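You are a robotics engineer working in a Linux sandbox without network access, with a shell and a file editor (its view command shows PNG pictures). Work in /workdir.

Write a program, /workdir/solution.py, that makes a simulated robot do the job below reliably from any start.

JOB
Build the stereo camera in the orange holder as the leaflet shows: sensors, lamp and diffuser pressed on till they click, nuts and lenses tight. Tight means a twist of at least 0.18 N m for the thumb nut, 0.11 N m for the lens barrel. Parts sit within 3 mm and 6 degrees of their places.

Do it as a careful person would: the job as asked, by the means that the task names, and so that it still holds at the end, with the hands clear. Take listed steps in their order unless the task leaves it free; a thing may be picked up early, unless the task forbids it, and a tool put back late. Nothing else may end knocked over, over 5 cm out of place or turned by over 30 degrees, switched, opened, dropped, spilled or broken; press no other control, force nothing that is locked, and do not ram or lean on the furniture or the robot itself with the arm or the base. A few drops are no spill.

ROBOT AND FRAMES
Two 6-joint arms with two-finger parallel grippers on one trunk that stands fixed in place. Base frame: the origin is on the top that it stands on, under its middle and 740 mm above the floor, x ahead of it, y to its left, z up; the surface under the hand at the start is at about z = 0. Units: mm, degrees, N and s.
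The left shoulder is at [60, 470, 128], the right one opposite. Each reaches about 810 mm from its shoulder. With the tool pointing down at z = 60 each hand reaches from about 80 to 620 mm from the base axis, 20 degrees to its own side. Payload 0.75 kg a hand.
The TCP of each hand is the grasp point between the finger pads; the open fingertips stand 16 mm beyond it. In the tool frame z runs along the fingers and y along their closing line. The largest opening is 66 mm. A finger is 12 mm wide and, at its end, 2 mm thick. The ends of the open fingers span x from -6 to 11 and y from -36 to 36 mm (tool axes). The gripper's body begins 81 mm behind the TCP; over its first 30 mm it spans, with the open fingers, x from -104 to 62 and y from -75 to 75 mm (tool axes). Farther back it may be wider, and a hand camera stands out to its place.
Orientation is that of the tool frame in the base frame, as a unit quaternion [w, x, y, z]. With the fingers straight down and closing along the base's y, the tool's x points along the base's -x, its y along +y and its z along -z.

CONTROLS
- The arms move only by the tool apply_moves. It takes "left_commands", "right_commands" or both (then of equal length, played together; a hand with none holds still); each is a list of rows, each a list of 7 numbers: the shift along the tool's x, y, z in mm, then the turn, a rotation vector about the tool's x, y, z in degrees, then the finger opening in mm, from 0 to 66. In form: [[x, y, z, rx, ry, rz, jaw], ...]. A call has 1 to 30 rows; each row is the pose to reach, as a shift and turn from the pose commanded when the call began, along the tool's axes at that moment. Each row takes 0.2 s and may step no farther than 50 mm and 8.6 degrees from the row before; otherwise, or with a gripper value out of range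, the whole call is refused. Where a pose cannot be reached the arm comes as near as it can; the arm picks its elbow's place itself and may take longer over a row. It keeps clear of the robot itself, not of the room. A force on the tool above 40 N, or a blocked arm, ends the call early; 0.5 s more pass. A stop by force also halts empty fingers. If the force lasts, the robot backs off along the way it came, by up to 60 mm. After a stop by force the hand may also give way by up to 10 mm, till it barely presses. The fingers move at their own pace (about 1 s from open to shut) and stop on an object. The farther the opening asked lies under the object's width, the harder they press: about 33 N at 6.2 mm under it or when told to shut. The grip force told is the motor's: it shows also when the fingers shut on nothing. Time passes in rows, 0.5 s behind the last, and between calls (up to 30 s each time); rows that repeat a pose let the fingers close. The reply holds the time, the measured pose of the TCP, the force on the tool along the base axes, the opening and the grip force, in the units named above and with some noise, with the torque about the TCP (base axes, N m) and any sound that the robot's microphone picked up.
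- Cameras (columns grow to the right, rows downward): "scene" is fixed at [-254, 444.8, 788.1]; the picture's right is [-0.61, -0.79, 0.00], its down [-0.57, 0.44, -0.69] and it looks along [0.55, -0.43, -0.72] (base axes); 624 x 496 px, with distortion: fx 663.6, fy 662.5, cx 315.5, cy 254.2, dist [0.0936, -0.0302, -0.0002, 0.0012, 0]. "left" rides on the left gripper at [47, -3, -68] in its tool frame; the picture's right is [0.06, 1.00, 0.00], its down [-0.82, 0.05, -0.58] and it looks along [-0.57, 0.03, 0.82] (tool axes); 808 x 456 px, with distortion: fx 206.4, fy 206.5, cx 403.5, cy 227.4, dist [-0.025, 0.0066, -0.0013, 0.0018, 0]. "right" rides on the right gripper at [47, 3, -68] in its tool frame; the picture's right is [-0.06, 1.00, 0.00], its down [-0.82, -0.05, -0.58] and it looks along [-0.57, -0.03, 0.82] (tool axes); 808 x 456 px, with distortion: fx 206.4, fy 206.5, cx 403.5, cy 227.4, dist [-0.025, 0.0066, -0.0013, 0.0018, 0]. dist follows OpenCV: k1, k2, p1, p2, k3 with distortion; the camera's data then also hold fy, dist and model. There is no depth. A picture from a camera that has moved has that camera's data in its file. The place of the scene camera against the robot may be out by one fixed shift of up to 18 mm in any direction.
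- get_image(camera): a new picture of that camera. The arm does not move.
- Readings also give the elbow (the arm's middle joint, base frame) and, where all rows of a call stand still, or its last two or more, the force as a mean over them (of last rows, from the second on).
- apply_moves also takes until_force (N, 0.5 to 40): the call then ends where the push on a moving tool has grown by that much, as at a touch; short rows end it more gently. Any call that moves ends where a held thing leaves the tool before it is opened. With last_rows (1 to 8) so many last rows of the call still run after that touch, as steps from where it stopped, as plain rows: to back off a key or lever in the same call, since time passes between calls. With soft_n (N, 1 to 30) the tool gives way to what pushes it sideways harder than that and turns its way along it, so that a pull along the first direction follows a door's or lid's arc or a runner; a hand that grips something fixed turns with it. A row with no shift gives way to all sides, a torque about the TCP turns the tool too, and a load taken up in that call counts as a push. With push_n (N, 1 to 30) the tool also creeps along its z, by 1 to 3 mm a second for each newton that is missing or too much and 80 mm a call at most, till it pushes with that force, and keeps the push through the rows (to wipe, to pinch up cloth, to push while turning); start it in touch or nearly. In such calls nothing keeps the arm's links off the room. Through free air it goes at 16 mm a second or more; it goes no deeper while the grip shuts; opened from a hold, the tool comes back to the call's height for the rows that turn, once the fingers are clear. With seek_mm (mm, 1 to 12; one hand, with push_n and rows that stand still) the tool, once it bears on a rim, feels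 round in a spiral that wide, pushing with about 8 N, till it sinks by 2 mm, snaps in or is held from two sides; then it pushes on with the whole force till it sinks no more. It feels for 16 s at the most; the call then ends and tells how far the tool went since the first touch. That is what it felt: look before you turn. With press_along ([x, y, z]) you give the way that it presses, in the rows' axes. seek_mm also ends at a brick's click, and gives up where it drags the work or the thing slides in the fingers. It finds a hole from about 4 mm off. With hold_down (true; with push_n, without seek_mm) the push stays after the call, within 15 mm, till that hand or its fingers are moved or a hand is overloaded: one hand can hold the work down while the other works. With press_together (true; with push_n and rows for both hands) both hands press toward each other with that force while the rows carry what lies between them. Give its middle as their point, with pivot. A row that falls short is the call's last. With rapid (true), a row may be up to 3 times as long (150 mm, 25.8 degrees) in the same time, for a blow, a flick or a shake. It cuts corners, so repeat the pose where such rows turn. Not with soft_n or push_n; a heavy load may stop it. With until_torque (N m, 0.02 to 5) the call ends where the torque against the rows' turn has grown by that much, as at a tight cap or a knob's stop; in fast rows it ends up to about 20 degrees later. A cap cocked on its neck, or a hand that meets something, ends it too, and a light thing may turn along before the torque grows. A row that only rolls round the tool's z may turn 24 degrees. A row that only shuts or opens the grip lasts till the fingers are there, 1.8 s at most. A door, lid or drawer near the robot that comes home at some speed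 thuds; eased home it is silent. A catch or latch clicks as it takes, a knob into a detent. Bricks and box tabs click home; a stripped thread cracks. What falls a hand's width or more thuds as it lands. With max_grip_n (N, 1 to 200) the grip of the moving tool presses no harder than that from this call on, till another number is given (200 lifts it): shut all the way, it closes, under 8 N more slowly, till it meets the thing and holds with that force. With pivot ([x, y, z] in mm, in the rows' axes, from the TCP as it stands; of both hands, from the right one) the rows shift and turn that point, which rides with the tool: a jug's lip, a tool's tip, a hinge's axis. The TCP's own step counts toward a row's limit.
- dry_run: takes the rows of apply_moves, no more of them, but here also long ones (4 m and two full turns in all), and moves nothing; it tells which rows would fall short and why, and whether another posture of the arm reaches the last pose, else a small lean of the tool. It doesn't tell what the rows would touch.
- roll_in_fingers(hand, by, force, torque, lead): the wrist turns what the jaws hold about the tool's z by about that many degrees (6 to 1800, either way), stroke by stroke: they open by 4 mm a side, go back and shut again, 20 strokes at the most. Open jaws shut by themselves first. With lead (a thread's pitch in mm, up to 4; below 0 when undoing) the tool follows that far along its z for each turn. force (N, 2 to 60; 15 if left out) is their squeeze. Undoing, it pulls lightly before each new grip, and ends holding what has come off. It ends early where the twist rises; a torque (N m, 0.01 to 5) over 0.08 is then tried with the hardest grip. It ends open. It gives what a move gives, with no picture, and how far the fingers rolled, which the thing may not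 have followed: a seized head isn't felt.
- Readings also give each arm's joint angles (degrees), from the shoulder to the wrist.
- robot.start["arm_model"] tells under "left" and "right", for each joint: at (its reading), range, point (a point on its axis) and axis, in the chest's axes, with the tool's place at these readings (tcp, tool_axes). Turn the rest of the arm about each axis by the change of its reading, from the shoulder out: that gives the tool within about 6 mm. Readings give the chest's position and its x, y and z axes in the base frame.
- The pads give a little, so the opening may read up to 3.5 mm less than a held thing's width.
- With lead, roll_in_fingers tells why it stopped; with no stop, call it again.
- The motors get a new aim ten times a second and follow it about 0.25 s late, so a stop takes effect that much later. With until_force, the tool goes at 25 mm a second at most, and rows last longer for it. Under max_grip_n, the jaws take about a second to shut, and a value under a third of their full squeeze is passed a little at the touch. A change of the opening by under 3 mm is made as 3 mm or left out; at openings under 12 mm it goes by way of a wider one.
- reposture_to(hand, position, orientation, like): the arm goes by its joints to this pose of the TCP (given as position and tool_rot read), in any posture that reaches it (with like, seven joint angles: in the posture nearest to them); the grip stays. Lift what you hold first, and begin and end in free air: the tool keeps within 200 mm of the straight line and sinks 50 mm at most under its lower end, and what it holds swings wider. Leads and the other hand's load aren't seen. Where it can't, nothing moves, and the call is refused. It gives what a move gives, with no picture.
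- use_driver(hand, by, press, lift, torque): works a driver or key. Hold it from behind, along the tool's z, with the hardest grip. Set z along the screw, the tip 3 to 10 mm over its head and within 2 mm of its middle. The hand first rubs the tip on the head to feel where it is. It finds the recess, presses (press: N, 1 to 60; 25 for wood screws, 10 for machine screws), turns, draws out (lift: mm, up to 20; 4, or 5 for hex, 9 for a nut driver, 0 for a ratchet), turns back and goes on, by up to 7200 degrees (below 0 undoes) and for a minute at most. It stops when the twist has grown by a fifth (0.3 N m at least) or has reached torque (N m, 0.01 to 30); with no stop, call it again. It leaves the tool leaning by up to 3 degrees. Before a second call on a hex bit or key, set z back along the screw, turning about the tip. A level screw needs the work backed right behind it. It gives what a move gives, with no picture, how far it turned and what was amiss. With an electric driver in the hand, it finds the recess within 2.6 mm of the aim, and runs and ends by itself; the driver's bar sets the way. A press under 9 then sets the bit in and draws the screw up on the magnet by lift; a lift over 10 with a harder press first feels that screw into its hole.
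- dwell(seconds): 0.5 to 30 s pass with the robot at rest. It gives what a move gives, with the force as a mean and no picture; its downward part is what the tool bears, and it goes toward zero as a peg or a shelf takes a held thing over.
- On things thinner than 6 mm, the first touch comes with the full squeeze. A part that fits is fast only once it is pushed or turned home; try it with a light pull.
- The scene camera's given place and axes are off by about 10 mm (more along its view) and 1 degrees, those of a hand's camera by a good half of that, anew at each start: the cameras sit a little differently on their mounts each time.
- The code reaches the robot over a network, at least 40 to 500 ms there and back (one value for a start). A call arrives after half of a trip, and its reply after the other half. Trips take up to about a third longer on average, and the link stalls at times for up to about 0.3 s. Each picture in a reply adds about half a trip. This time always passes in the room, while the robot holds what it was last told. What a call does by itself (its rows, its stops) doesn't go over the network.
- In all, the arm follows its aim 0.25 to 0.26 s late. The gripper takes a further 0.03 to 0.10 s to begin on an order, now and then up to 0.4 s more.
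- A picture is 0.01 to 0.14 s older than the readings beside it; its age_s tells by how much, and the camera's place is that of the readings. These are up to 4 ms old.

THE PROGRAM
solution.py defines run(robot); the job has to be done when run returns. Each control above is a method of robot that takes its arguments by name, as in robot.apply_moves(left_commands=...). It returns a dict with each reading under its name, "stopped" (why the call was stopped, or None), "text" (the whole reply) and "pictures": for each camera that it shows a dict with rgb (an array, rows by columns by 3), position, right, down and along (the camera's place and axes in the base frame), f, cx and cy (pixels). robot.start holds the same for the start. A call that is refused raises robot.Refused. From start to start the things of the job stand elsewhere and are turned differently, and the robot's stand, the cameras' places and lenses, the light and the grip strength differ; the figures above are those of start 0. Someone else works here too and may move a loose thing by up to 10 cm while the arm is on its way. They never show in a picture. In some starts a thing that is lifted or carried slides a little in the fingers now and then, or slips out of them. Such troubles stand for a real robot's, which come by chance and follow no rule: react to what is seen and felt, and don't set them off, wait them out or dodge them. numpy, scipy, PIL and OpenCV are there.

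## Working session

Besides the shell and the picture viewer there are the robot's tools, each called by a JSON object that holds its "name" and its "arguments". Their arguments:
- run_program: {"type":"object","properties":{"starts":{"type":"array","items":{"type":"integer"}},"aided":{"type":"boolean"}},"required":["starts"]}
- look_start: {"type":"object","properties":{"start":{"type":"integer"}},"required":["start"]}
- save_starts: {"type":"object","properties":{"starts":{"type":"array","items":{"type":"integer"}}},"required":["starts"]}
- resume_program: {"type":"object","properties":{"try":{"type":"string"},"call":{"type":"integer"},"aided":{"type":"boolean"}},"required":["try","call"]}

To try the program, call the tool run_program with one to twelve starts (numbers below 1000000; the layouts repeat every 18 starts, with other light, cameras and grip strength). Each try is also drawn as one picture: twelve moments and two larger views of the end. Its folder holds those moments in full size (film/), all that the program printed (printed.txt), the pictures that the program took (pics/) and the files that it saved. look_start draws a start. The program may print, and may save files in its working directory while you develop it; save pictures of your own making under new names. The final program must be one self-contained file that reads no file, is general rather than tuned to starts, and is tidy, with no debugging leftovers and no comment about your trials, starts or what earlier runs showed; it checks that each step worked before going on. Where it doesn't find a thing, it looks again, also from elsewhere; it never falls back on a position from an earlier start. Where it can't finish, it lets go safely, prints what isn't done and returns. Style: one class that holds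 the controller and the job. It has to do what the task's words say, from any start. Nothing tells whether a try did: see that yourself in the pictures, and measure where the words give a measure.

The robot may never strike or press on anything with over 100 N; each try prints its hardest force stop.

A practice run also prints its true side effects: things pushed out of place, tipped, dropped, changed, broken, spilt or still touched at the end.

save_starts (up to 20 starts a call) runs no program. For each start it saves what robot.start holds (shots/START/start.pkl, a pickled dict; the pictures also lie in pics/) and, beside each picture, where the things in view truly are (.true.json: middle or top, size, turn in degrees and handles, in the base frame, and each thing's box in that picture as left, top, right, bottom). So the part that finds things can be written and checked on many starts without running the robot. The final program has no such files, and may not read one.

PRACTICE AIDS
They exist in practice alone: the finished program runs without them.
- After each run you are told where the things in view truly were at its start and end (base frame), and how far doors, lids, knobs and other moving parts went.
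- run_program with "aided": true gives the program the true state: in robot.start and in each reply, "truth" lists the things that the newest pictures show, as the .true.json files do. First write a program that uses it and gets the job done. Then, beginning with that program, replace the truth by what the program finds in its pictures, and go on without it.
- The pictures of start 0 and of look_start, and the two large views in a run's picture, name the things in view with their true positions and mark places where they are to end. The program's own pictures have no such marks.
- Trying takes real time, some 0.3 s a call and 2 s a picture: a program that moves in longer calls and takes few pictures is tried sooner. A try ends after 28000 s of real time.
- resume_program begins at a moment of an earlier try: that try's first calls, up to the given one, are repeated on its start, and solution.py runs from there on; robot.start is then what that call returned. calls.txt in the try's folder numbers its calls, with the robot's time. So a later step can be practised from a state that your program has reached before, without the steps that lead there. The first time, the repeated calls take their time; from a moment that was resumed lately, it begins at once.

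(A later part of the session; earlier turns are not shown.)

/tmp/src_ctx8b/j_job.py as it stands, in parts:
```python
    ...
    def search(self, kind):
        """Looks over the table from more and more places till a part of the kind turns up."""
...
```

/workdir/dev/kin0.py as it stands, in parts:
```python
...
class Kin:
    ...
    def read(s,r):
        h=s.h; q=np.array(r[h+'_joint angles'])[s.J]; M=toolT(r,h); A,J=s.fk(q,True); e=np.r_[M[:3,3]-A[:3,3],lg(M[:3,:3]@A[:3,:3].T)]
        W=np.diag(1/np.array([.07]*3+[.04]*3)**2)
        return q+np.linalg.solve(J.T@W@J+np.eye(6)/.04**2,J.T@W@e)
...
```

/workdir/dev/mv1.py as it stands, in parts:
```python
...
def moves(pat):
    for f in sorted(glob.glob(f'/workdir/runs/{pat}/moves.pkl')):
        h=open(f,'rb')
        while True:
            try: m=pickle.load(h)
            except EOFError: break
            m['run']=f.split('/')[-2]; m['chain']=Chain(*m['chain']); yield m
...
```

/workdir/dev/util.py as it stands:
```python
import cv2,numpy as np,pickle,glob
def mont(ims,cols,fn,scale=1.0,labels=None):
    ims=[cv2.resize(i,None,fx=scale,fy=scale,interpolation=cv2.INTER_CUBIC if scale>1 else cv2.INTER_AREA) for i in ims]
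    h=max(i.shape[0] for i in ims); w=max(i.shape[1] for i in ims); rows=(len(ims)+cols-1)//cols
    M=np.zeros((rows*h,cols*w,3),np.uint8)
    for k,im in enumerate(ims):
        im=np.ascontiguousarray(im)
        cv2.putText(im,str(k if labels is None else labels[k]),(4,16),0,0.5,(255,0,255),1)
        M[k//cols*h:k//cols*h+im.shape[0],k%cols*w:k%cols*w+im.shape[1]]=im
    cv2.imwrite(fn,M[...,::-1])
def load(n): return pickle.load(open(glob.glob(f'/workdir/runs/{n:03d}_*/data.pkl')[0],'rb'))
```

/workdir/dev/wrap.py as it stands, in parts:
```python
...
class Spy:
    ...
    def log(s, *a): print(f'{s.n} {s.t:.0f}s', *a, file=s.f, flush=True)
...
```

```bash
cd /workdir; cat dev/lib.py | head -40; cat > /tmp/m1.py <<'E'
import pickle,sys,numpy as np
np.set_printoptions(precision=2, suppress=True, linewidth=200)
f=open(f'/workdir/runs/{sys.argv[1]}/moves.pkl','rb'); a,b=int(sys.argv[2]),int(sys.argv[3])
while True:
    try: m=pickle.load(f)
    except EOFError: break
    if a<=m['n']<=b: print(m['n'],m['hand'][0],m['by'][:6],m['ok'],'goal',m['path'][-1],'miss',m['q']-m['path'][-1],'c-q',None if m['c'] is None else m['c']-m['q'],np.array(m['F']).round())
E
python3 /tmp/m1.py 050_start106 408 440; grep -n -i "reach" runs/050_start106/log.txt | head; python3 - <<'E'
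import pickle
s=pickle.load(open('/workdir/shots/0/start.pkl','rb'))
print(s['arm_model']['right'])
E
```

```text
import sys,glob,pickle,time,json
sys.path.insert(0,'/workdir/dev')
from util import mont,load
exec(compile(''.join(open(f).read() for f in sorted(glob.glob('/workdir/src/[a-z]_*.py'))),'src','exec'))
np.set_printoptions(precision=2,suppress=True,linewidth=200)
NAMES={'camera housing':HOUSING,'camera board':BOARD,'camera cover':COVER,'image sensor':SENSOR,'thumb nut':NUT,'lens barrel':LENS,'fill lamp':LAMP,'lamp diffuser':DIFFUSER,'camera leaflet':LEAFLET}
def rd(r,h):
    w,x,y,z=r[h+'_tool_rot']; return frame(Rotation.from_quat([x,y,z,w]).as_matrix(),r[h+'_position'])
def overlay(c,arm,view,nodes,state,z=2):
    e=c.measure(arm,view,nodes,state,c.doubt,2); im=cv2.resize(np.clip(view.rgb,0,255).astype(np.uint8),None,fx=z,fy=z,interpolation=cv2.INTER_CUBIC)
    if e is not None:
        for u,g in zip(project(view,e.points),e.sharp&(np.abs(e.distance)<1)): cv2.circle(im,tuple(np.round(u*z+(z-1)/2).astype(int)),1,(0,255,0) if g else (255,0,255),-1)
    return im
def saved(f):
    p=json.load(open(f[:-4]+'.json')); p['rgb']=np.ascontiguousarray(cv2.imread(f)[...,::-1]); return p
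409 r glide True goal [77.26 32.31 81.56 -2.34 64.11 -7.28] miss [-0.01  0.07 -0.09 -0.04 -0.04  0.22] c-q [-0.02 -1.62 -0.18  0.08 -0.05 -0.25] [1. 6. 1.]
411 r glide True goal [77.23 30.13 79.09 -2.26 68.72 -7.09] miss [-0.01  0.3  -0.35  0.15  0.04 -0.18] c-q [-0.01 -1.86  0.09 -0.11 -0.13  0.15] [1. 6. 0.]
413 r travel True goal [56.07 51.26 32.01 -2.31 94.63 -8.26] miss [-0.   -0.15  0.55 -0.06 -0.29  0.17] c-q [-0.02 -1.72 -0.78  0.1   0.2  -0.2 ] [5. 8. 2.]
415 r glide True goal [56.02 50.24 37.78 -2.25 89.75 -8.5 ] miss [ 0.01  0.32  0.83  0.05 -0.77  0.22] c-q [-0.04 -2.17 -1.09 -0.    0.7  -0.27] [12. 17.  3.]
417 r nudge True goal [56.02 49.97 38.34 -2.22 89.42 -8.54] miss [ 0.01  0.47 -0.34 -0.08  0.06 -0.07] c-q [-0.03 -2.35  0.06  0.13 -0.1  -0.01] [ 9. 13.  3.]
418 r nudge True goal [56.01 49.67 38.34 -2.22 89.42 -8.54] miss [-0.   -0.15  0.29  0.18 -0.01 -0.07] c-q [-0.02 -1.76 -0.55 -0.13 -0.04  0.01] [ -5. -10.  -4.]
419 r nudge True goal [56.02 49.97 38.34 -2.22 89.42 -8.49] miss [ 0.01  0.05 -0.34 -0.08  0.26 -0.12] c-q [-0.04 -1.94  0.06  0.1  -0.31  0.06] [-0. -0. -1.]
422 r glide True goal [56.04 51.24 35.83 -2.36 91.43 -8.51] miss [ 0.1  -0.02  0.12  0.04 -0.02  0.11] c-q [-0.13 -1.87 -0.37 -0.01 -0.03 -0.16] [ 7. 11.  2.]
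424 r nudge True goal [56.06 51.63 35.15 -2.37 91.98 -8.46] miss [ 0.05  0.3  -0.17 -0.04  0.19  0.03] c-q [-0.09 -2.19 -0.1   0.07 -0.24 -0.08] [-1. -1. -3.]
427 r glide True goal [56.13 53.48 31.51 -2.45 94.55 -8.42] miss [-0.06  0.68 -0.81 -0.06  0.4   0.05] c-q [ 0.02 -2.6   0.56  0.09 -0.46 -0.1 ] [ 2.  2. -0.]
429 r nudge True goal [56.14 53.76 31.03 -2.49 94.87 -8.42] miss [-0.09  0.23 -0.91 -0.    0.66  0.02] c-q [ 0.06 -2.18  0.68  0.04 -0.75 -0.07] [ -7. -11.  -4.]
430 r nudge True goal [56.2  53.6  31.33 -2.49 94.57 -8.43] miss [-0.04 -0.21 -0.34 -0.05  0.22  0.01] c-q [ 0.01 -1.76  0.13  0.08 -0.34 -0.06] [3. 4. 2.]
431 r nudge True goal [56.14 53.76 31.36 -2.46 94.87 -8.42] miss [ 0.02  0.13  0.74 -0.16 -0.48  0.02] c-q [-0.05 -2.07 -0.92  0.19  0.34 -0.07] [10. 13.  2.]
434 r glide True goal [56.09 57.35 24.05 -2.65 99.74 -8.58] miss [ 0.07  0.42 -0.36  0.01 -0.    0.15] c-q [-0.1  -2.38  0.15  0.03 -0.14 -0.2 ] [-4. -7. -3.]
438 r glide True goal [ 56.18  57.49  23.22  -2.66 100.22  -8.36] miss [ 0.01 -0.95  1.09 -0.06 -0.54  0.01] c-q [-0.04 -1.04 -1.27  0.09  0.41 -0.07] [-2. -4. -2.]
{'at': [50.38, 9.2, 0.0, 71.21, 0.0, 100.24, 50.29], 'range': [[-175.0, 175.0], [-104.0, 70.0], [0.0, 0.0], [2.0, 178.0], [-175.0, 175.0], [-105.0, 126.0], [-175.0, 175.0]], 'point': [[60.0, -470.0, -48.0], [60.0, -470.0, 0.0], [60.0, -470.0, 0.0], [128.1, -387.8, 286.6], [253.8, -235.8, 319.9], [316.7, -159.9, 336.6], [315.9, -160.8, 231.9]], 'axis': [[0.0, 0.0, 1.0], [-0.7703, 0.6377, 0.0], [0.0, 0.0, 0.0], [-0.7703, 0.6377, 0.0], [0.6288, 0.7596, 0.1665], [-0.7703, 0.6377, 0.0001], [-0.0074, -0.0088, -0.9999]], 'slides': [False, False, False, False, False, False, False], 'tcp': [315.3, -161.6, 136.9], 'tool_axes': [[-1.0, -0.0008, 0.0066], [-0.0009, 1.0, -0.0088], [-0.0066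, -0.0088, -0.9999]]}
```

```bash
cd /workdir; grep -n "MARK" runs/050_start102/log.txt | tr '\n' ';'; awk '/MARK high cover/,/MARK task 5/' runs/050_start102/log.txt | cut -c1-150 | head -42; python3 /tmp/m1.py 050_start102 0 1000 | awk '$1>=178 && $1<=215' | head -20; cat dev/lowstats.py
```

```text
15:28 56s MARK task 0 housing;28:41 94s MARK high housing;45:55 123s MARK task 1 board;73:82 199s MARK high board;90:96 229s MARK task 2 sensor;102:108 263s MARK high sensor;121:122 291s MARK task 3 sensor;146:148 365s MARK high sensor;165:160 389s MARK task 4 cover;176:172 421s MARK high cover;212:209 515s MARK high cover;229:223 545s MARK task 5 nut;241:236 587s MARK high nut;282:296 732s MARK task 6 nut;301:315 777s MARK high nut;342:376 913s MARK task 7 lens;369:407 993s MARK high lens;401:450 1086s MARK task 8 lens;413:464 1121s MARK high lens;445:504 1206s MARK task 9 lamp;456:516 1235s MARK high lamp;477:538 1282s MARK task 10 diffuser;488:549 1307s MARK high diffuser;172 421s MARK high cover
174 425s   fit r 0.91 d [ 0. -0.  0. -0. -0. -0.] cove:0.91
174 425s    hover [ 0.3 -0.3 38.4 -0.  -0.  -0.1] F[ -9. -10.  -5.] w53.4 g25.6
175 432s    wiggled [ 2.3  0.2 15.2 -0.5 -0.9 -0.2] F[4. 4. 1.] w53.4 g25.4
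176 432s   fit r 0.88 d [-0.1 -0.  -0.  -0.1  0.   0. ] hold:0.81 cove:0.89
176 432s    lowered True [ 2.2  0.  15.2 -0.5  0.  -0.2] F[4. 4. 1.] w53.4 g25.4
176 432s    truth [391, -23]z37 90 t1
179 440s bear_down r 4 -> 9.0 F[ -9. -12.  -3.] w53.4 g25.8
180 440s   fit r 0.88 d [ 0.2 -0.   0.1 -0.  -0.   0. ] hold:0.68 cove:0.89
180 440s    hover [-1.1  1.   7.9  0.2  4.2 -0.3] F[ -9. -12.  -3.] w53.4 g25.8
181 447s    wiggled [-1.7  2.1  6.7  0.5  0.8 -0.4] F[ -9. -14.   6.] w53.4 g26.0
184 453s bear_down r 4 -> 18.8 F[ -6. -10.  -2.] w53.4 g25.9
185 453s   fit r 0.90 d [-0.1  0.  -0.  -0.   0.   0. ] hold:0.60 cove:0.93
185 453s    hover [-1.6  1.5  7.4  0.3  4.3 -0.5] F[ -6. -10.  -2.] w53.4 g25.9
186 461s    wiggled [-1.7  2.3  6.8  0.5  0.8 -0.6] F[-11. -16.   7.] w53.4 g26.0
189 466s bear_down r 4 -> 5.8 F[-10. -16.  -4.] w53.4 g25.2
190 466s   fit r 0.89 d [ 0.1 -0.  -0.   0.  -0.   0. ] hold:0.52 cove:0.93
190 466s    hover [-2.2  2.   7.8  0.7  4.4 -0.5] F[-10. -16.  -4.] w53.4 g25.2
190 466s    wiggled [-2.2  2.   7.8  0.7  4.4 -0.5] F[-10. -16.  -4.] w53.4 g25.2
190 466s lay  -> False 
190 466s install r cover [  -6.4   -0.    21.    18.4    0.4 -178.6] housing [-0. -0.  8.  0.  0. -0.] [ 0.  0. 14.] gap [-393.4   14.4  -37.2 -123.6 
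193 480s travel r [201.  -3.  56.] gap [ 1.5 -0.6  3.4  0.4  0.  -0.2] -> True 
194 480s   fit r 0.91 d [-0.2 -0.2 -0.1 -0.   0.1 -0. ] hold:1.00 hous:0.54 boar:0.98 sens:0.58 sens:0.81 cove:0.94
197 488s bear_down r 4 -> 16.6 F[2. 4. 3.] w53.4 g25.7
199 493s leave_behind r -> None F[-1. -1. -2.] w65.6 g0.0
199 493s put_down r -> None F[-1. -1. -2.] w65.6 g0.0
199 493s orient r -> None F[-1. -1. -2.] w65.6 g0.0
200 495s travel r [182.   8. 170.] gap [ 0.6 -0.4 -1.4 -0.3  0.1 -0. ] -> True 
201 495s   fit r 0.95 d [-0.   0.   0.1 -0.  -0.   0. ] hold:0.93 hous:0.98 boar:0.88 sens:0.97 sens:0.80 cove:1.00
201 495s inspect r cover [194.7   0.7  -0.    0.   -0.  150.2] -> True 
202 500s travel r [197.  -1.  57.] gap [-0.9 -0.7 -0.  -0.1 -0.1 -0.1] -> True 
203 500s   fit r 0.93 d [ 0.  -0.   0.  -0.1  0.1 -0. ] hold:1.00 hous:0.57 boar:0.96 sens:0.67 cove:0.97
206 509s pick r cover [ -3.3  -0.   23.    0.1   0.  180. ] grip54/1 -> True F[-1. -2. -4.] w53.4 g25.9
207 509s   fit r 0.91 d [-0. -0. -0.  0.  0. -0.] hold:0.97 hous:0.59 boar:1.00 cove:0.94
208 515s travel r [391. -24. 103.] gap [-0.4 -1.6 -3.2 -0.4  0.2  0.1] -> True 
209 515s   fit r 0.91 d [ 0. -0. -0. -0.  0. -0.] cove:0.91
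209 515s MARK high cover
211 519s   fit r 0.92 d [-0. -0.  0. -0.  0. -0.] cove:0.92
214 526s    hover [-0.1 -0.5 41.7 -0.4 -0.3  0.3] F[ 0.  0. -2.] w53.4 g26.1
215 533s    wiggled [-1.9  1.4 15.8  0.5  0.9 -0. ] F[2. 3. 1.] w53.4 g26.0
216 533s   fit r 0.91 d [ 0. -0. -0. -0. -0. -0.] cove:0.95
216 533s    lowered True [-1.9  1.4 15.8  0.5  0.8 -0. ] F[2. 3. 1.] w53.4 g26.0
182 r glide True goal [ 54.09  52.65  40.99  -0.35  90.38 -36.1 ] miss [-0.09 -0.76 -0.17  0.04  0.07  0.21] c-q [ 0.09 -0.93 -0.15 -0.04 -0.17 -0.24] [ -8. -12.  -3.]
187 r glide True goal [ 54.91  57.47  32.07  -2.53  97.45 -35.93] miss [-0.1  -0.73 -0.15  0.01 -0.21  0.39] c-q [ 0.11 -0.93 -0.15 -0.01  0.11 -0.44] [11. 16. 10.]
191 r glide True goal [ 54.84  58.24  22.81  -2.65 104.72 -36.21] miss [ 0.    1.43 -1.38  0.16  0.77 -0.18] c-q [ 0.02 -3.07  1.1  -0.16 -0.85  0.11] [ 6.  7. -0.]
193 r travel True goal [67.82 29.47 81.61 15.   68.12 92.45] miss [ 0.26  0.5  -0.18 -0.19  0.01  0.18] c-q [-0.24 -1.91 -0.08  0.17 -0.12 -0.24] [ 2.  6. -2.]
195 r glide True goal [67.81 32.42 84.03 15.56 62.87 91.  ] miss [-0.    0.08 -0.4   0.13  0.47 -0.22] c-q [-0.   -1.52  0.16 -0.13 -0.57  0.15] [-0. -1. -1.]
199 r glide True goal [67.83 27.42 78.23 14.71 73.24 93.3 ] miss [ 0.02  0.09 -0.23 -0.12  0.1  -0.06] c-q [-0.02 -1.55  0.01  0.11 -0.23  0.01] [-1. -1. -2.]
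200 r travel True goal [ 75.07  27.58  61.68   2.34  90.9  103.9 ] miss [ 0.11 -0.2   0.05 -0.07 -0.15  0.06] c-q [-0.12 -1.28 -0.24  0.07  0.   -0.11] [1. 4. 2.]
202 r travel True goal [ 72.99  30.64  78.55   2.44  70.95 102.51] miss [-0.14  0.16 -0.29  0.15  0.09 -0.24] c-q [ 0.12 -1.62  0.09 -0.15 -0.22  0.18] [-0. -0. -2.]
204 r glide True goal [ 73.04  33.2   81.18   2.38  65.72 102.53] miss [-0.02 -0.15  0.19 -0.06 -0.1  -0.13] c-q [ 0.02 -1.32 -0.36  0.06 -0.04  0.1 ] [ 0. -1. -1.]
206 r glide True goal [ 73.03  30.28  78.58   2.32  71.17 102.4 ] miss [ 0.02  0.28  0.45 -0.05 -0.06  0.01] c-q [-0.02 -1.74 -0.65  0.04 -0.07 -0.03] [-1. -2. -4.]
208 r travel True goal [ 52.84  44.85  44.22   2.02  91.03 142.89] miss [ 0.05  0.04 -0.7   0.05  0.25  0.19] c-q [-0.05 -1.75  0.48 -0.05 -0.37 -0.21] [5. 6. 0.]
210 r glide True goal [ 52.82  44.98  47.8    2.1   87.33 142.89] miss [-0.    0.63 -0.04 -0.09  0.02  0.06] c-q [-0.   -2.35 -0.15  0.08 -0.17 -0.09] [ 5.  6. -2.]
212 r nudge True goal [ 52.82  45.    47.86   2.09  87.26 142.89] miss [-0.    0.5   0.01  0.08  0.1   0.06] c-q [-0.   -2.24 -0.2  -0.08 -0.25 -0.1 ] [-2. -3. -5.]
213 r nudge True goal [ 52.82  44.7   47.86   2.09  87.2  142.85] miss [ 0.01  0.36  0.06 -0.09 -0.39  0.11] c-q [-0.02 -2.12 -0.25  0.07  0.23 -0.15] [ 8. 11.  1.]
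214 r nudge True goal [ 52.82  44.66  47.82   2.09  87.26 142.8 ] miss [ 0.   -0.24  0.27 -0.12 -0.12 -0.23] c-q [-0.01 -1.55 -0.46  0.1  -0.02  0.18] [ 0.  0. -2.]
import sys,glob,re,collections
S=collections.defaultdict(lambda:collections.Counter())
for pat in sys.argv[1:]:
  for f in sorted(glob.glob(f'/workdir/runs/{pat}*/log.txt')):
    kind=None
    for l in open(f):
        m=re.search(r'MARK high (\w+)',l)
        if m: kind=m[1]; n=0
        if ' wiggled ' in l: n+=1
        m=re.search(r'lowered (True|False)',l)
        if m: S[kind][f'{m[1][0]}{n}']+=1
        if 'lay  -> False' in l: S[kind]['layF']+=1; print(f[14:26],kind,l.strip())
        if 'press ' in l and '-> False' in l: S[kind]['pressF']+=1; print(f[14:26],kind,l.strip())
for k,c in S.items(): print(k,sorted(c.items()))
```

```bash
cd /workdir; cat > dev/laystats.py <<'E'
import sys,glob,re
import collections
C=collections.Counter()
for pat in sys.argv[1:]:
  for f in sorted(glob.glob(f'/workdir/runs/{pat}*/log.txt')):
    kind=None; buf=None
    for l in open(f):
        m=re.search(r'MARK high (\w+)',l)
        if m: kind=m[1]
        if 'lowered True' in l: buf=[l.split('True')[1].strip()[:32]]
        elif buf is not None and ' hover ' in l: buf.append('caught '+l.split('hover')[1].strip()[:48])
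        elif buf is not None and ' lay ' in l:
            C[kind,len(buf)-1,l.split('->')[1].strip()]+=1
            if len(buf)>1: print(f[14:26],kind,*buf,l.split('->')[1].strip(),sep=' | ')
            buf=None
print(sorted(C.items()))
E
python3 dev/laystats.py 047 050 04[2-6] | cut -c1-260; python3 dev/lowstats.py 047 050; grep -n "COVER\b" -A14 src/b_shapes.py | sed -n 1,40p
```

```text
047_start99/ | housing | [ 0.2 -0.4  1.5 -0.1  0.8 -0.2]  | caught [ 0.2 -0.3  1.6 -0.4  1.  -0.2] F[-2.  4. -2.] w | caught [-0.  -0.5  1.8 -0.2  1.1 -0.2] F[1. 1. 5.] w53. | caught [-0.2 -0.5  1.8 -0.1  1.1 -0.1] F[-1.  4. -0.] w | False
047_start99/ | housing | [-0.3 -0.7  1.  -0.4  1.1 -0.2]  | caught [-0.3 -0.7  1.3 -0.1  1.2 -0.2] F[-3.  5. -2.] w | caught [-0.4 -0.7  1.5 -0.   1.3 -0.1] F[-1.  2. -1.] w | caught [-0.6 -0.8  1.5 -0.1  1.3 -0.1] F[ 2. -2.  5.] w | False
047_start99/ | housing | [-0.9 -0.6  1.7 -0.2  0.8  0. ]  | caught [-1.2 -0.4  1.7 -0.2  0.6 -0.1] F[ 2. -1.  0.] w | True
050_start102 | cover | [ 2.2  0.  15.2 -0.5  0.  -0.2]  | caught [-1.1  1.   7.9  0.2  4.2 -0.3] F[ -9. -12.  -3. | caught [-1.6  1.5  7.4  0.3  4.3 -0.5] F[ -6. -10.  -2. | caught [-2.2  2.   7.8  0.7  4.4 -0.5] F[-10. -16.  -4. | False
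[(('board', 0, 'True'), 23), (('cover', 0, 'True'), 23), (('cover', 3, 'False'), 1), (('housing', 0, 'True'), 23), (('housing', 1, 'True'), 1), (('housing', 3, 'False'), 2)]
047_start99/ housing 47 107s lay  -> False
047_start99/ housing 88 194s lay  -> False
050_start102 cover 190 466s lay  -> False
housing [('F0', 2), ('T1', 26), ('layF', 2)]
board [('F1', 1), ('T1', 23)]
sensor [('T1', 45), ('T3', 1)]
cover [('T1', 24), ('layF', 1)]
nut [('F1', 3), ('F2', 2), ('T1', 45)]
lens [('F8', 2), ('T1', 42), ('T2', 1), ('T3', 1)]
lamp [('F1', 1), ('T1', 18), ('T2', 2), ('T3', 2)]
diffuser [('T1', 19), ('T2', 2), ('T3', 1)]
71:COVER = Kind("cover", (190, 54, 23), 180, ("blue",), [
72-    block(190, 54, 0, 23.2, BLUE), block(190, 54, 23.19, 23.2, BLUE), rod(3.8, 23.2, 28.8, unlike(BLUE)),
73-    *[rod(8, 23.2, 28.2, unlike(BLUE), OPTIC_X * a) for a in ENDS],
74-    *[disc(4.8, 28.2, DARK, OPTIC_X * a) for a in ENDS],
75-    *[disc(2.7, 23.2, (0, -0.3, -0.7, 0), STUD_X * a) for a in ENDS]])
76-NUT = Kind("nut", (25, 25, 12), None, ("yellow", "gleaming"), [
77-    rod(12.2, 0, 11.8, ANY), disc(12.3, 11.8, BRASS), disc(2.8, 11.8, (-0.7, -0.3, 0, 0))])
78-LENS = Kind("lens", (27, 27, 28), None, ("dark",), [
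79-    rod(13.5, 11.1, 28, DARK), rod(12, 0, 11.1, DARK), disc(9.3, 28, (-0.5, -0.5, 0, 0))])
80-LAMP = Kind("lamp", (18, 18, 20), None, ("yellow", "gleaming"), [
81-    rod(8.8, 0, 16, BRASS), turned([(5.3, 16), (5.3, 19), (4.1, 21.3)], (0, 0, 0.3, 0.6))])
82-DIFFUSER = Kind("diffuser", (18, 18, 16), None, ("white", "pale"), [
83-    turned([(9.2, 0), (9.2, 9.6), (8.4, 12), (6.9, 14.5), (3.4, 16)], SILVER)])
84-LEAFLET = Kind("leaflet", (420, 193, 265), 360, ("pale",), [
85-    solid(np.array([[x, y, z] for x in (-212, 212) for y, z in ((-2, 0), (195, 0), (195, 268))], float), None)])
```

```bash
cd /workdir; awk '/MARK task 1 /,/END/' runs/050_start108/log.txt | cut -c1-190 | head -48; sed -n 1,70p src/b_shapes.py
```

```text
52 88s MARK task 1 board
52 88s orient l -> None F[  6. -11.   2.] w65.9 g0.1
53 92s travel l [309. 199. 170.] gap [ 0.3  1.  -0.7  0.1 -0.1  0.2] -> True 
54 92s   fit l 0.97 d [-0.2  0.5 -0.4  0.2 -0.   0. ] hold:1.00 boar:0.97
54 92s inspect l board [309.7 213.7   0.    0.   -0.  124.5] -> True 
55 96s travel l [312. 215.  46.] gap [ 0.7 -0.3  0.5  0.  -0.2 -0.2] -> True 
56 96s   fit l 0.87 d [-0.2 -0.4 -0.5 -0.   0.1 -0. ] hold:0.87 hous:0.07 boar:0.93
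61 106s pick l board [  0.   -3.2  20.3  -0.   -0.  -90. ] grip24/1 -> True F[ 1. -0. -1.] w23.0 g30.2
62 106s   fit l 0.47 d [-0.1 -0.  -0.   0.   0.1 -0. ] hold:0.88 hous:0.38 boar:0.34
62 106s   fit l 0.85 d [-0.1  0.  -0.1  0.   0.1 -0. ] hold:0.89 hous:0.38 boar:0.90
62 106s   SLID True [ 0.4  0.1 10.1 -0.3  2.3 -0. ] w 23.0
63 111s travel l [342. -19. 111.] gap [ 0.2  1.5 -6.1  0.7  0.4  0.1] -> True 
64 111s   fit l 0.92 d [-0.1 -0.5  0.1 -0.1 -0.  -0. ] hold:0.98 hous:0.85 boar:0.91
64 111s MARK high board
66 114s   fit l 0.93 d [-0.  -0.3  0.  -0.1 -0.  -0. ] hold:0.94 hous:0.95 boar:0.92
69 119s    hover [-0.6 -0.1 35.8 -0.1 -0.  -0. ] F[-0.  2. -1.] w23.0 g29.9
70 124s    * apply_moves stopped in row 19 (left hand): the held thing left the tool; the commanded pose is now the measured one {}
70 124s    wiggled [-1.7  0.2 22.  -0.1  0.6 -0.6] F[ 4. -7.  2.] w0.0 g23.1
70 124s   SLID False [0. 0. 0. 0. 0. 0.] w 0.0
71 126s   SLID False [0. 0. 0. 0. 0. 0.] w 0.0
71 126s    lowered False [-2.1 -1.6 41.9 -0.6  0.7  0. ] F[  9. -17.   2.] w0.0 g23.8
71 126s    truth [339, -20]z24 -90 t0
71 126s install l board [  0.1  -2.2  30.6  -2.2  -1.7 -90. ] housing [ 0.2 -0.1  8.   0.   0.   0. ] [ 0.  0. 16.] gap [-343.    20.4  -80.5   -0.1 -177.     1.6] -> False F[  9. -17.   2.]
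73 129s leave_behind l -> None F[-3.  6. -3.] w37.1 g0.1
75 135s travel l [230. 400. 190.] gap [-0.9  1.2  0.5  0.  -0.1  0.1] -> True 
75 135s orient r -> None F[-1. -0.  0.] w65.9 g0.1
76 139s travel r [326. -21. 170.] gap [ 1.   0.8  2.7  0.2 -0.2  0.2] -> True 
77 139s   fit r 0.85 d [ 1.8 -0.  -1.7  0.   0.   0.2] hold:1.00 hous:0.73
78 142s travel r [370. -46. 210.] gap [-0.8  1.5  3.9  0.4 -0.1  0.2] -> True 
79 142s   fit r 0.86 d [ 1.2  0.1 -1.2  0.   0.1  0.2] hold:1.00 hous:0.74
79 142s inspect r board None -> False 
79 142s bring_near  board None -> None 
80 145s travel r [300. -90. 210.] gap [-0.4  1.5  0.9  0.4 -0.1  0.2] -> True 
82 148s travel r [ 170. -120.  210.] gap [ 0.3  0.5  1.6  0.3 -0.1  0.1] -> True 
84 152s travel r [ 400. -220.  220.] gap [ 0.8  0.8  1.   0.4 -0.2 -0.1] -> True 
86 156s travel r [ 250. -230.  250.] gap [ 0.8  1.1 -0.3  0.3 -0.2  0.1] -> True 
88 161s travel r [ 330. -330.  210.] gap [ 0.8  0.2 -1.9  0.1  0.3 -0.1] -> True 
90 165s travel r [ 440. -300.  230.] gap [ 0.5 -0.3  0.3  0.1 -0.   0.2] -> True 
92 172s travel r [  50. -240.  250.] gap [ 1.  -0.1  0.5  0.4 -0.1  0.1] -> True 
94 176s travel r [  20. -290.  210.] gap [-0.7 -1.1  0.   0.1  0.1  0.1] -> True 
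96 181s travel r [ 270. -450.  210.] gap [-1.6  0.6  0.1  0.3  0.2  0.1] -> True 
98 184s travel r [ 470. -440.  210.] gap [ 0.7  1.2 -0.5  0.2  0.2  0.1] -> True 
100 188s travel r [ 230. -400.  190.] gap [ 1.1 -0.8  0.1  0.2 -0.2 -0.1] -> True 
101 192s travel l [300.  90. 210.] gap [ 0.7 -1.5 -0.5  0.  -0.  -0. ] -> True 
103 195s travel l [170. 120. 210.] gap [-0.3  0.3  1.  -0.2 -0.   0. ] -> True 
105 199s travel l [400. 220. 220.] gap [-0.4  0.5  0.9 -0.2 -0.1  0.1] -> True 
107 203s travel l [250. 230. 250.] gap [ 0.7 -0.5  0.3 -0.1 -0.2  0. ] -> True 
109 207s travel l [440. 300. 230.] gap [ 1.  -0.8  0.7 -0.3 -0.2 -0.2] -> True 


# ------------------------------------------------------------------------------------------ shapes

# Mixes of red, green, blue and greyness that are high on a surface and low on what lies around it.
ORANGE, BLUE, GREEN = (0.7, -0.2, -0.5, 0), (0, -0.7, 0.7, 0), (-0.25, 0.75, -0.5, 0)
BRASS, RED, SILVER = (0.4, 0.3, -0.58, 0), (0.5, -0.9, 0.2, 0), (0.1, 0, 0, 1)
DARK, WHITE, ANY = (-0.3, -0.4, -0.3, 0), (0.6, 0, 0.4, 0), (0, 0, 0, 0)

Solid = namedtuple("Solid", "middle reach planes starts ends sides colour")
Kind = namedtuple("Kind", "name size period hues solids")


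def unlike(colour):
    return tuple(-share for share in colour)


def solid(corners, colour):
    """Convex hull of the corners. Without a colour it only hides what lies behind it."""
    hull = ConvexHull(corners)
    edges = [(*np.delete(hull.simplices[face], k), face, other)
             for face in range(len(hull.simplices)) for k, other in enumerate(hull.neighbors[face])
             if face < other and hull.equations[face, :3] @ hull.equations[other, :3] < 0.9999]
    edges, middle = np.array(edges), corners.mean(0)
    return Solid(middle, norm(corners - middle, axis=1).max(), np.unique(hull.equations.round(4), axis=0),
                 corners[edges[:, 0]], corners[edges[:, 1]], hull.equations[edges[:, 2:]], colour)


def block(length, width, low, high, colour=None, x=0.0, y=0.0, rounding=0.0):
    signs = np.array(list(itertools.product((-1, 1), repeat=3)), float)
    half = np.array([length, width, high - low]) / 2 - rounding
    ways = np.vstack([np.eye(3), (1 - np.eye(3)) / np.sqrt(2)])
    corners = np.vstack([signs * (half + rounding * way) for way in ways])
    return solid(np.unique(corners, axis=0) + [x, y, (low + high) / 2], colour)


def turned(profile, colour=None, x=0.0, y=0.0):
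    """Round solid with the given radii at the given heights."""
    count = 28 if max(profile)[0] > 6 else 14
    angles = np.arange(count) * 2 * np.pi / count
    ring = np.c_[np.cos(angles), np.sin(angles), np.zeros(count)] / np.cos(np.pi / count)
    return solid(np.vstack([ring * radius + [x, y, z] for radius, z in profile]), colour)


def rod(radius, low, high, colour=None, x=0.0, y=0.0):
    return turned([(radius, low), (radius, high)], colour, x, y)


def disc(radius, z, colour, x=0.0, y=0.0):
    return rod(radius, z, z + 0.01, colour, x, y)


ENDS = (-1, 1)
STUD_X, OPTIC_X = 82.0, 36.0

HOLDER = Kind("holder", (250, 90, 8), 180, ("orange",), [
    block(250, 90, 0, 7.6, ORANGE, rounding=1.2),
    *[block(6, 44, 8, 17, x=99 * a) for a in ENDS],
    *[block(30, 6, 8, 17, x=75 * a, y=31 * b) for a in ENDS for b in ENDS],
    *[rod(4.1, 8, 8.6, unlike(ORANGE), 115.2 * a, 35.1 * b) for a in ENDS for b in ENDS]])
HOUSING = Kind("housing", (190, 54, 12), 180, ("pale", "grey"), [
    block(190, 54, 10, 12, SILVER), block(190, 54, 0, 3),
    *[block(6, 34, 3, 16, ANY, OPTIC_X * a) for a in ENDS], *[rod(5.8, 3, 16, ANY, STUD_X * a) for a in ENDS],
    *[turned([(2.1, 17), (2.1, 46), (1.4, 47)], ANY, STUD_X * a) for a in ENDS]])
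BOARD = Kind("board", (180, 44, 2), 180, ("green",), [
    block(180, 44, 0, 1.6, GREEN), block(24, 24, 1.6, 14.6, DARK),
    *[disc(2.9, 1.6, unlike(GREEN), STUD_X * a) for a in ENDS],
    *[block(9.8, 9.8, 1.6, 5.6, WHITE, OPTIC_X * a) for a in ENDS]])
SENSOR = Kind("sensor", (22, 22, 13), 90, ("red",), [
    block(21.2, 21.2, 0, 13, RED), block(11, 11, 13, 13.01, unlike(RED))])
```

```bash
cd /workdir; cat > dev/slips.py <<'E'
import sys,glob,re
for pat in sys.argv[1:]:
  for f in sorted(glob.glob(f'/workdir/runs/{pat}*/log.txt')):
    L=open(f).read().split('\n'); task=''; phase=''
    ok=open(f[:-7]+'printed.txt').read().strip().split('\n')[-1][:30]
    for i,l in enumerate(L):
        m=re.search(r'MARK (task \d+ \w+|high)',l)
        if m: 
            if m[1]=='high': phase='high'
            else: task=m[1]; phase='fetch'
        if re.search(r's pick \w .*True',l): phase='lifted'
        if re.search(r's (install|put_down) ',l): phase='fetch'
        if 'left the tool' in l: print(f[14:-8],task,'OUT',phase,'| next:',L[i+1][:60].split('s ',1)[-1].strip()[:40],'|',ok)
        m=re.search(r'SLID True \[(.*)\]',l)
        if m:
            v=[float(x) for x in m[1].split()]
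            if abs(v[2])>3.5: print(f[14:-8],task,'slid',phase,v,ok)
E
python3 dev/slips.py 03[5-9] 04 05 | cut -c1-170
```

```text
035_start9  slid lifted [-1.0, -0.2, 4.3, -0.1, -7.4, 0.2] 
038_start72 task 0 housing slid lifted [-0.1, 0.1, 5.6, 0.6, 0.2, -0.0] The camera is built.
038_start72 task 0 housing OUT lifted | next: travel l [339. -17.  67.] gap [126.5 -84 | The camera is built.
038_start72 task 1 board slid lifted [0.0, 0.2, 7.2, -0.9, 0.6, -0.2] The camera is built.
038_start76 task 0 housing OUT lifted | next: travel l [292.  81.  64.] gap [140.4 -76 | The camera is built.
038_start77 task 0 housing OUT lifted | next: travel l [292.  28.  65.] gap [  2.5   0 | Not done: a housing is not in 
038_start79 task 10 diffuser OUT fetch | next: pick r diffuser [  3.4  -0.9  21.3  -0.  | The camera is built.
038_start84 task 1 board slid lifted [0.1, -0.2, 5.8, -0.0, 1.1, -0.1] The camera is built.
040_start72  OUT lifted | next: pick r cover [-36.   12.9  37.6 -32.8  3 | 
040_start75  OUT lifted | next: pick r cover [-36.   12.9  37.8 -32.8  3 | 
040_start78  OUT fetch | next: pick r cover [-36.    8.6  41.  -33.1 -3 | 
040_start80  OUT fetch | next: pick l cover [145.2  72.5  -0.    0.   - | 
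041_start72  OUT fetch | next: pick r cover [ 374.5 -243.8   -0.    -0. | 
041_start72  OUT fetch | next: pick r cover [ 397.6 -238.5   -0.    -0. | 
041_start72  OUT fetch | next: pick r cover [-36.   11.8  37.8 -32.9  3 | 
041_start75  OUT fetch | next: pick r cover [-36.   13.2  37.5 -32.7  3 | 
041_start78  OUT fetch | next: pick r cover [-36.    8.4  41.9 -32.6 -3 | 
041_start80  OUT fetch | next: pick l cover [ 36.  -12.3  37.   32.9  3 | DEV CRASH
042_start85  slid lifted [0.0, 0.0, -5.7, -0.2, 3.9, -0.3] 
047_start94 task 8 lens slid lifted [-0.7, 0.1, 4.7, 0.0, -0.0, -0.0] The camera is built.
047_start95 task 0 housing slid lifted [-1.1, 0.4, -3.9, 0.3, -14.8, -1.0] The camera is built.
047_start98 task 5 nut OUT fetch | next: pick r nut [ -1.9   0.   18.2  -0.2  -0. | The camera is built.
047_start99 task 0 housing slid fetch [-0.3, -0.2, 6.9, 0.2, -0.2, -0.2] The camera is built.
050_start102 task 1 board slid lifted [0.5, -0.1, 8.2, 0.1, 3.6, 0.1] The camera is built.
050_start102 task 7 lens slid lifted [0.3, -0.2, 8.7, 0.2, 0.8, -0.0] The camera is built.
050_start106 task 0 housing slid lifted [0.1, 0.2, 5.5, 0.3, 0.5, -0.1] The camera is built.
050_start106 task 7 lens slid lifted [-0.0, -0.0, 4.7, -0.0, 0.8, -0.0] The camera is built.
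050_start107 task 0 housing slid lifted [0.3, 0.2, 4.0, -0.3, 0.9, 0.0] The camera is built.
050_start107 task 1 board slid lifted [0.0, 0.0, 4.4, -0.2, 0.4, -0.1] The camera is built.
050_start108 task 1 board slid lifted [0.4, 0.1, 10.1, -0.3, 2.3, -0.0] Not done: a board is not in pl
050_start108 task 1 board OUT high | next: wiggled [-1.7  0.2 22.  -0.1  0.6 -0.6]  | Not done: a board is not in pl
050_start109 task 7 lens OUT lifted | next: travel l [347. 168. 104.] gap [130.5  33 | The camera is built.
050_start110 task 1 board slid lifted [-0.1, 0.1, 4.1, -0.1, -1.4, 0.0] The camera is built.
050_start111 task 0 housing OUT lifted | next: travel l [183.  15.  55.] gap [-2.7  0.1 | The camera is built.
```

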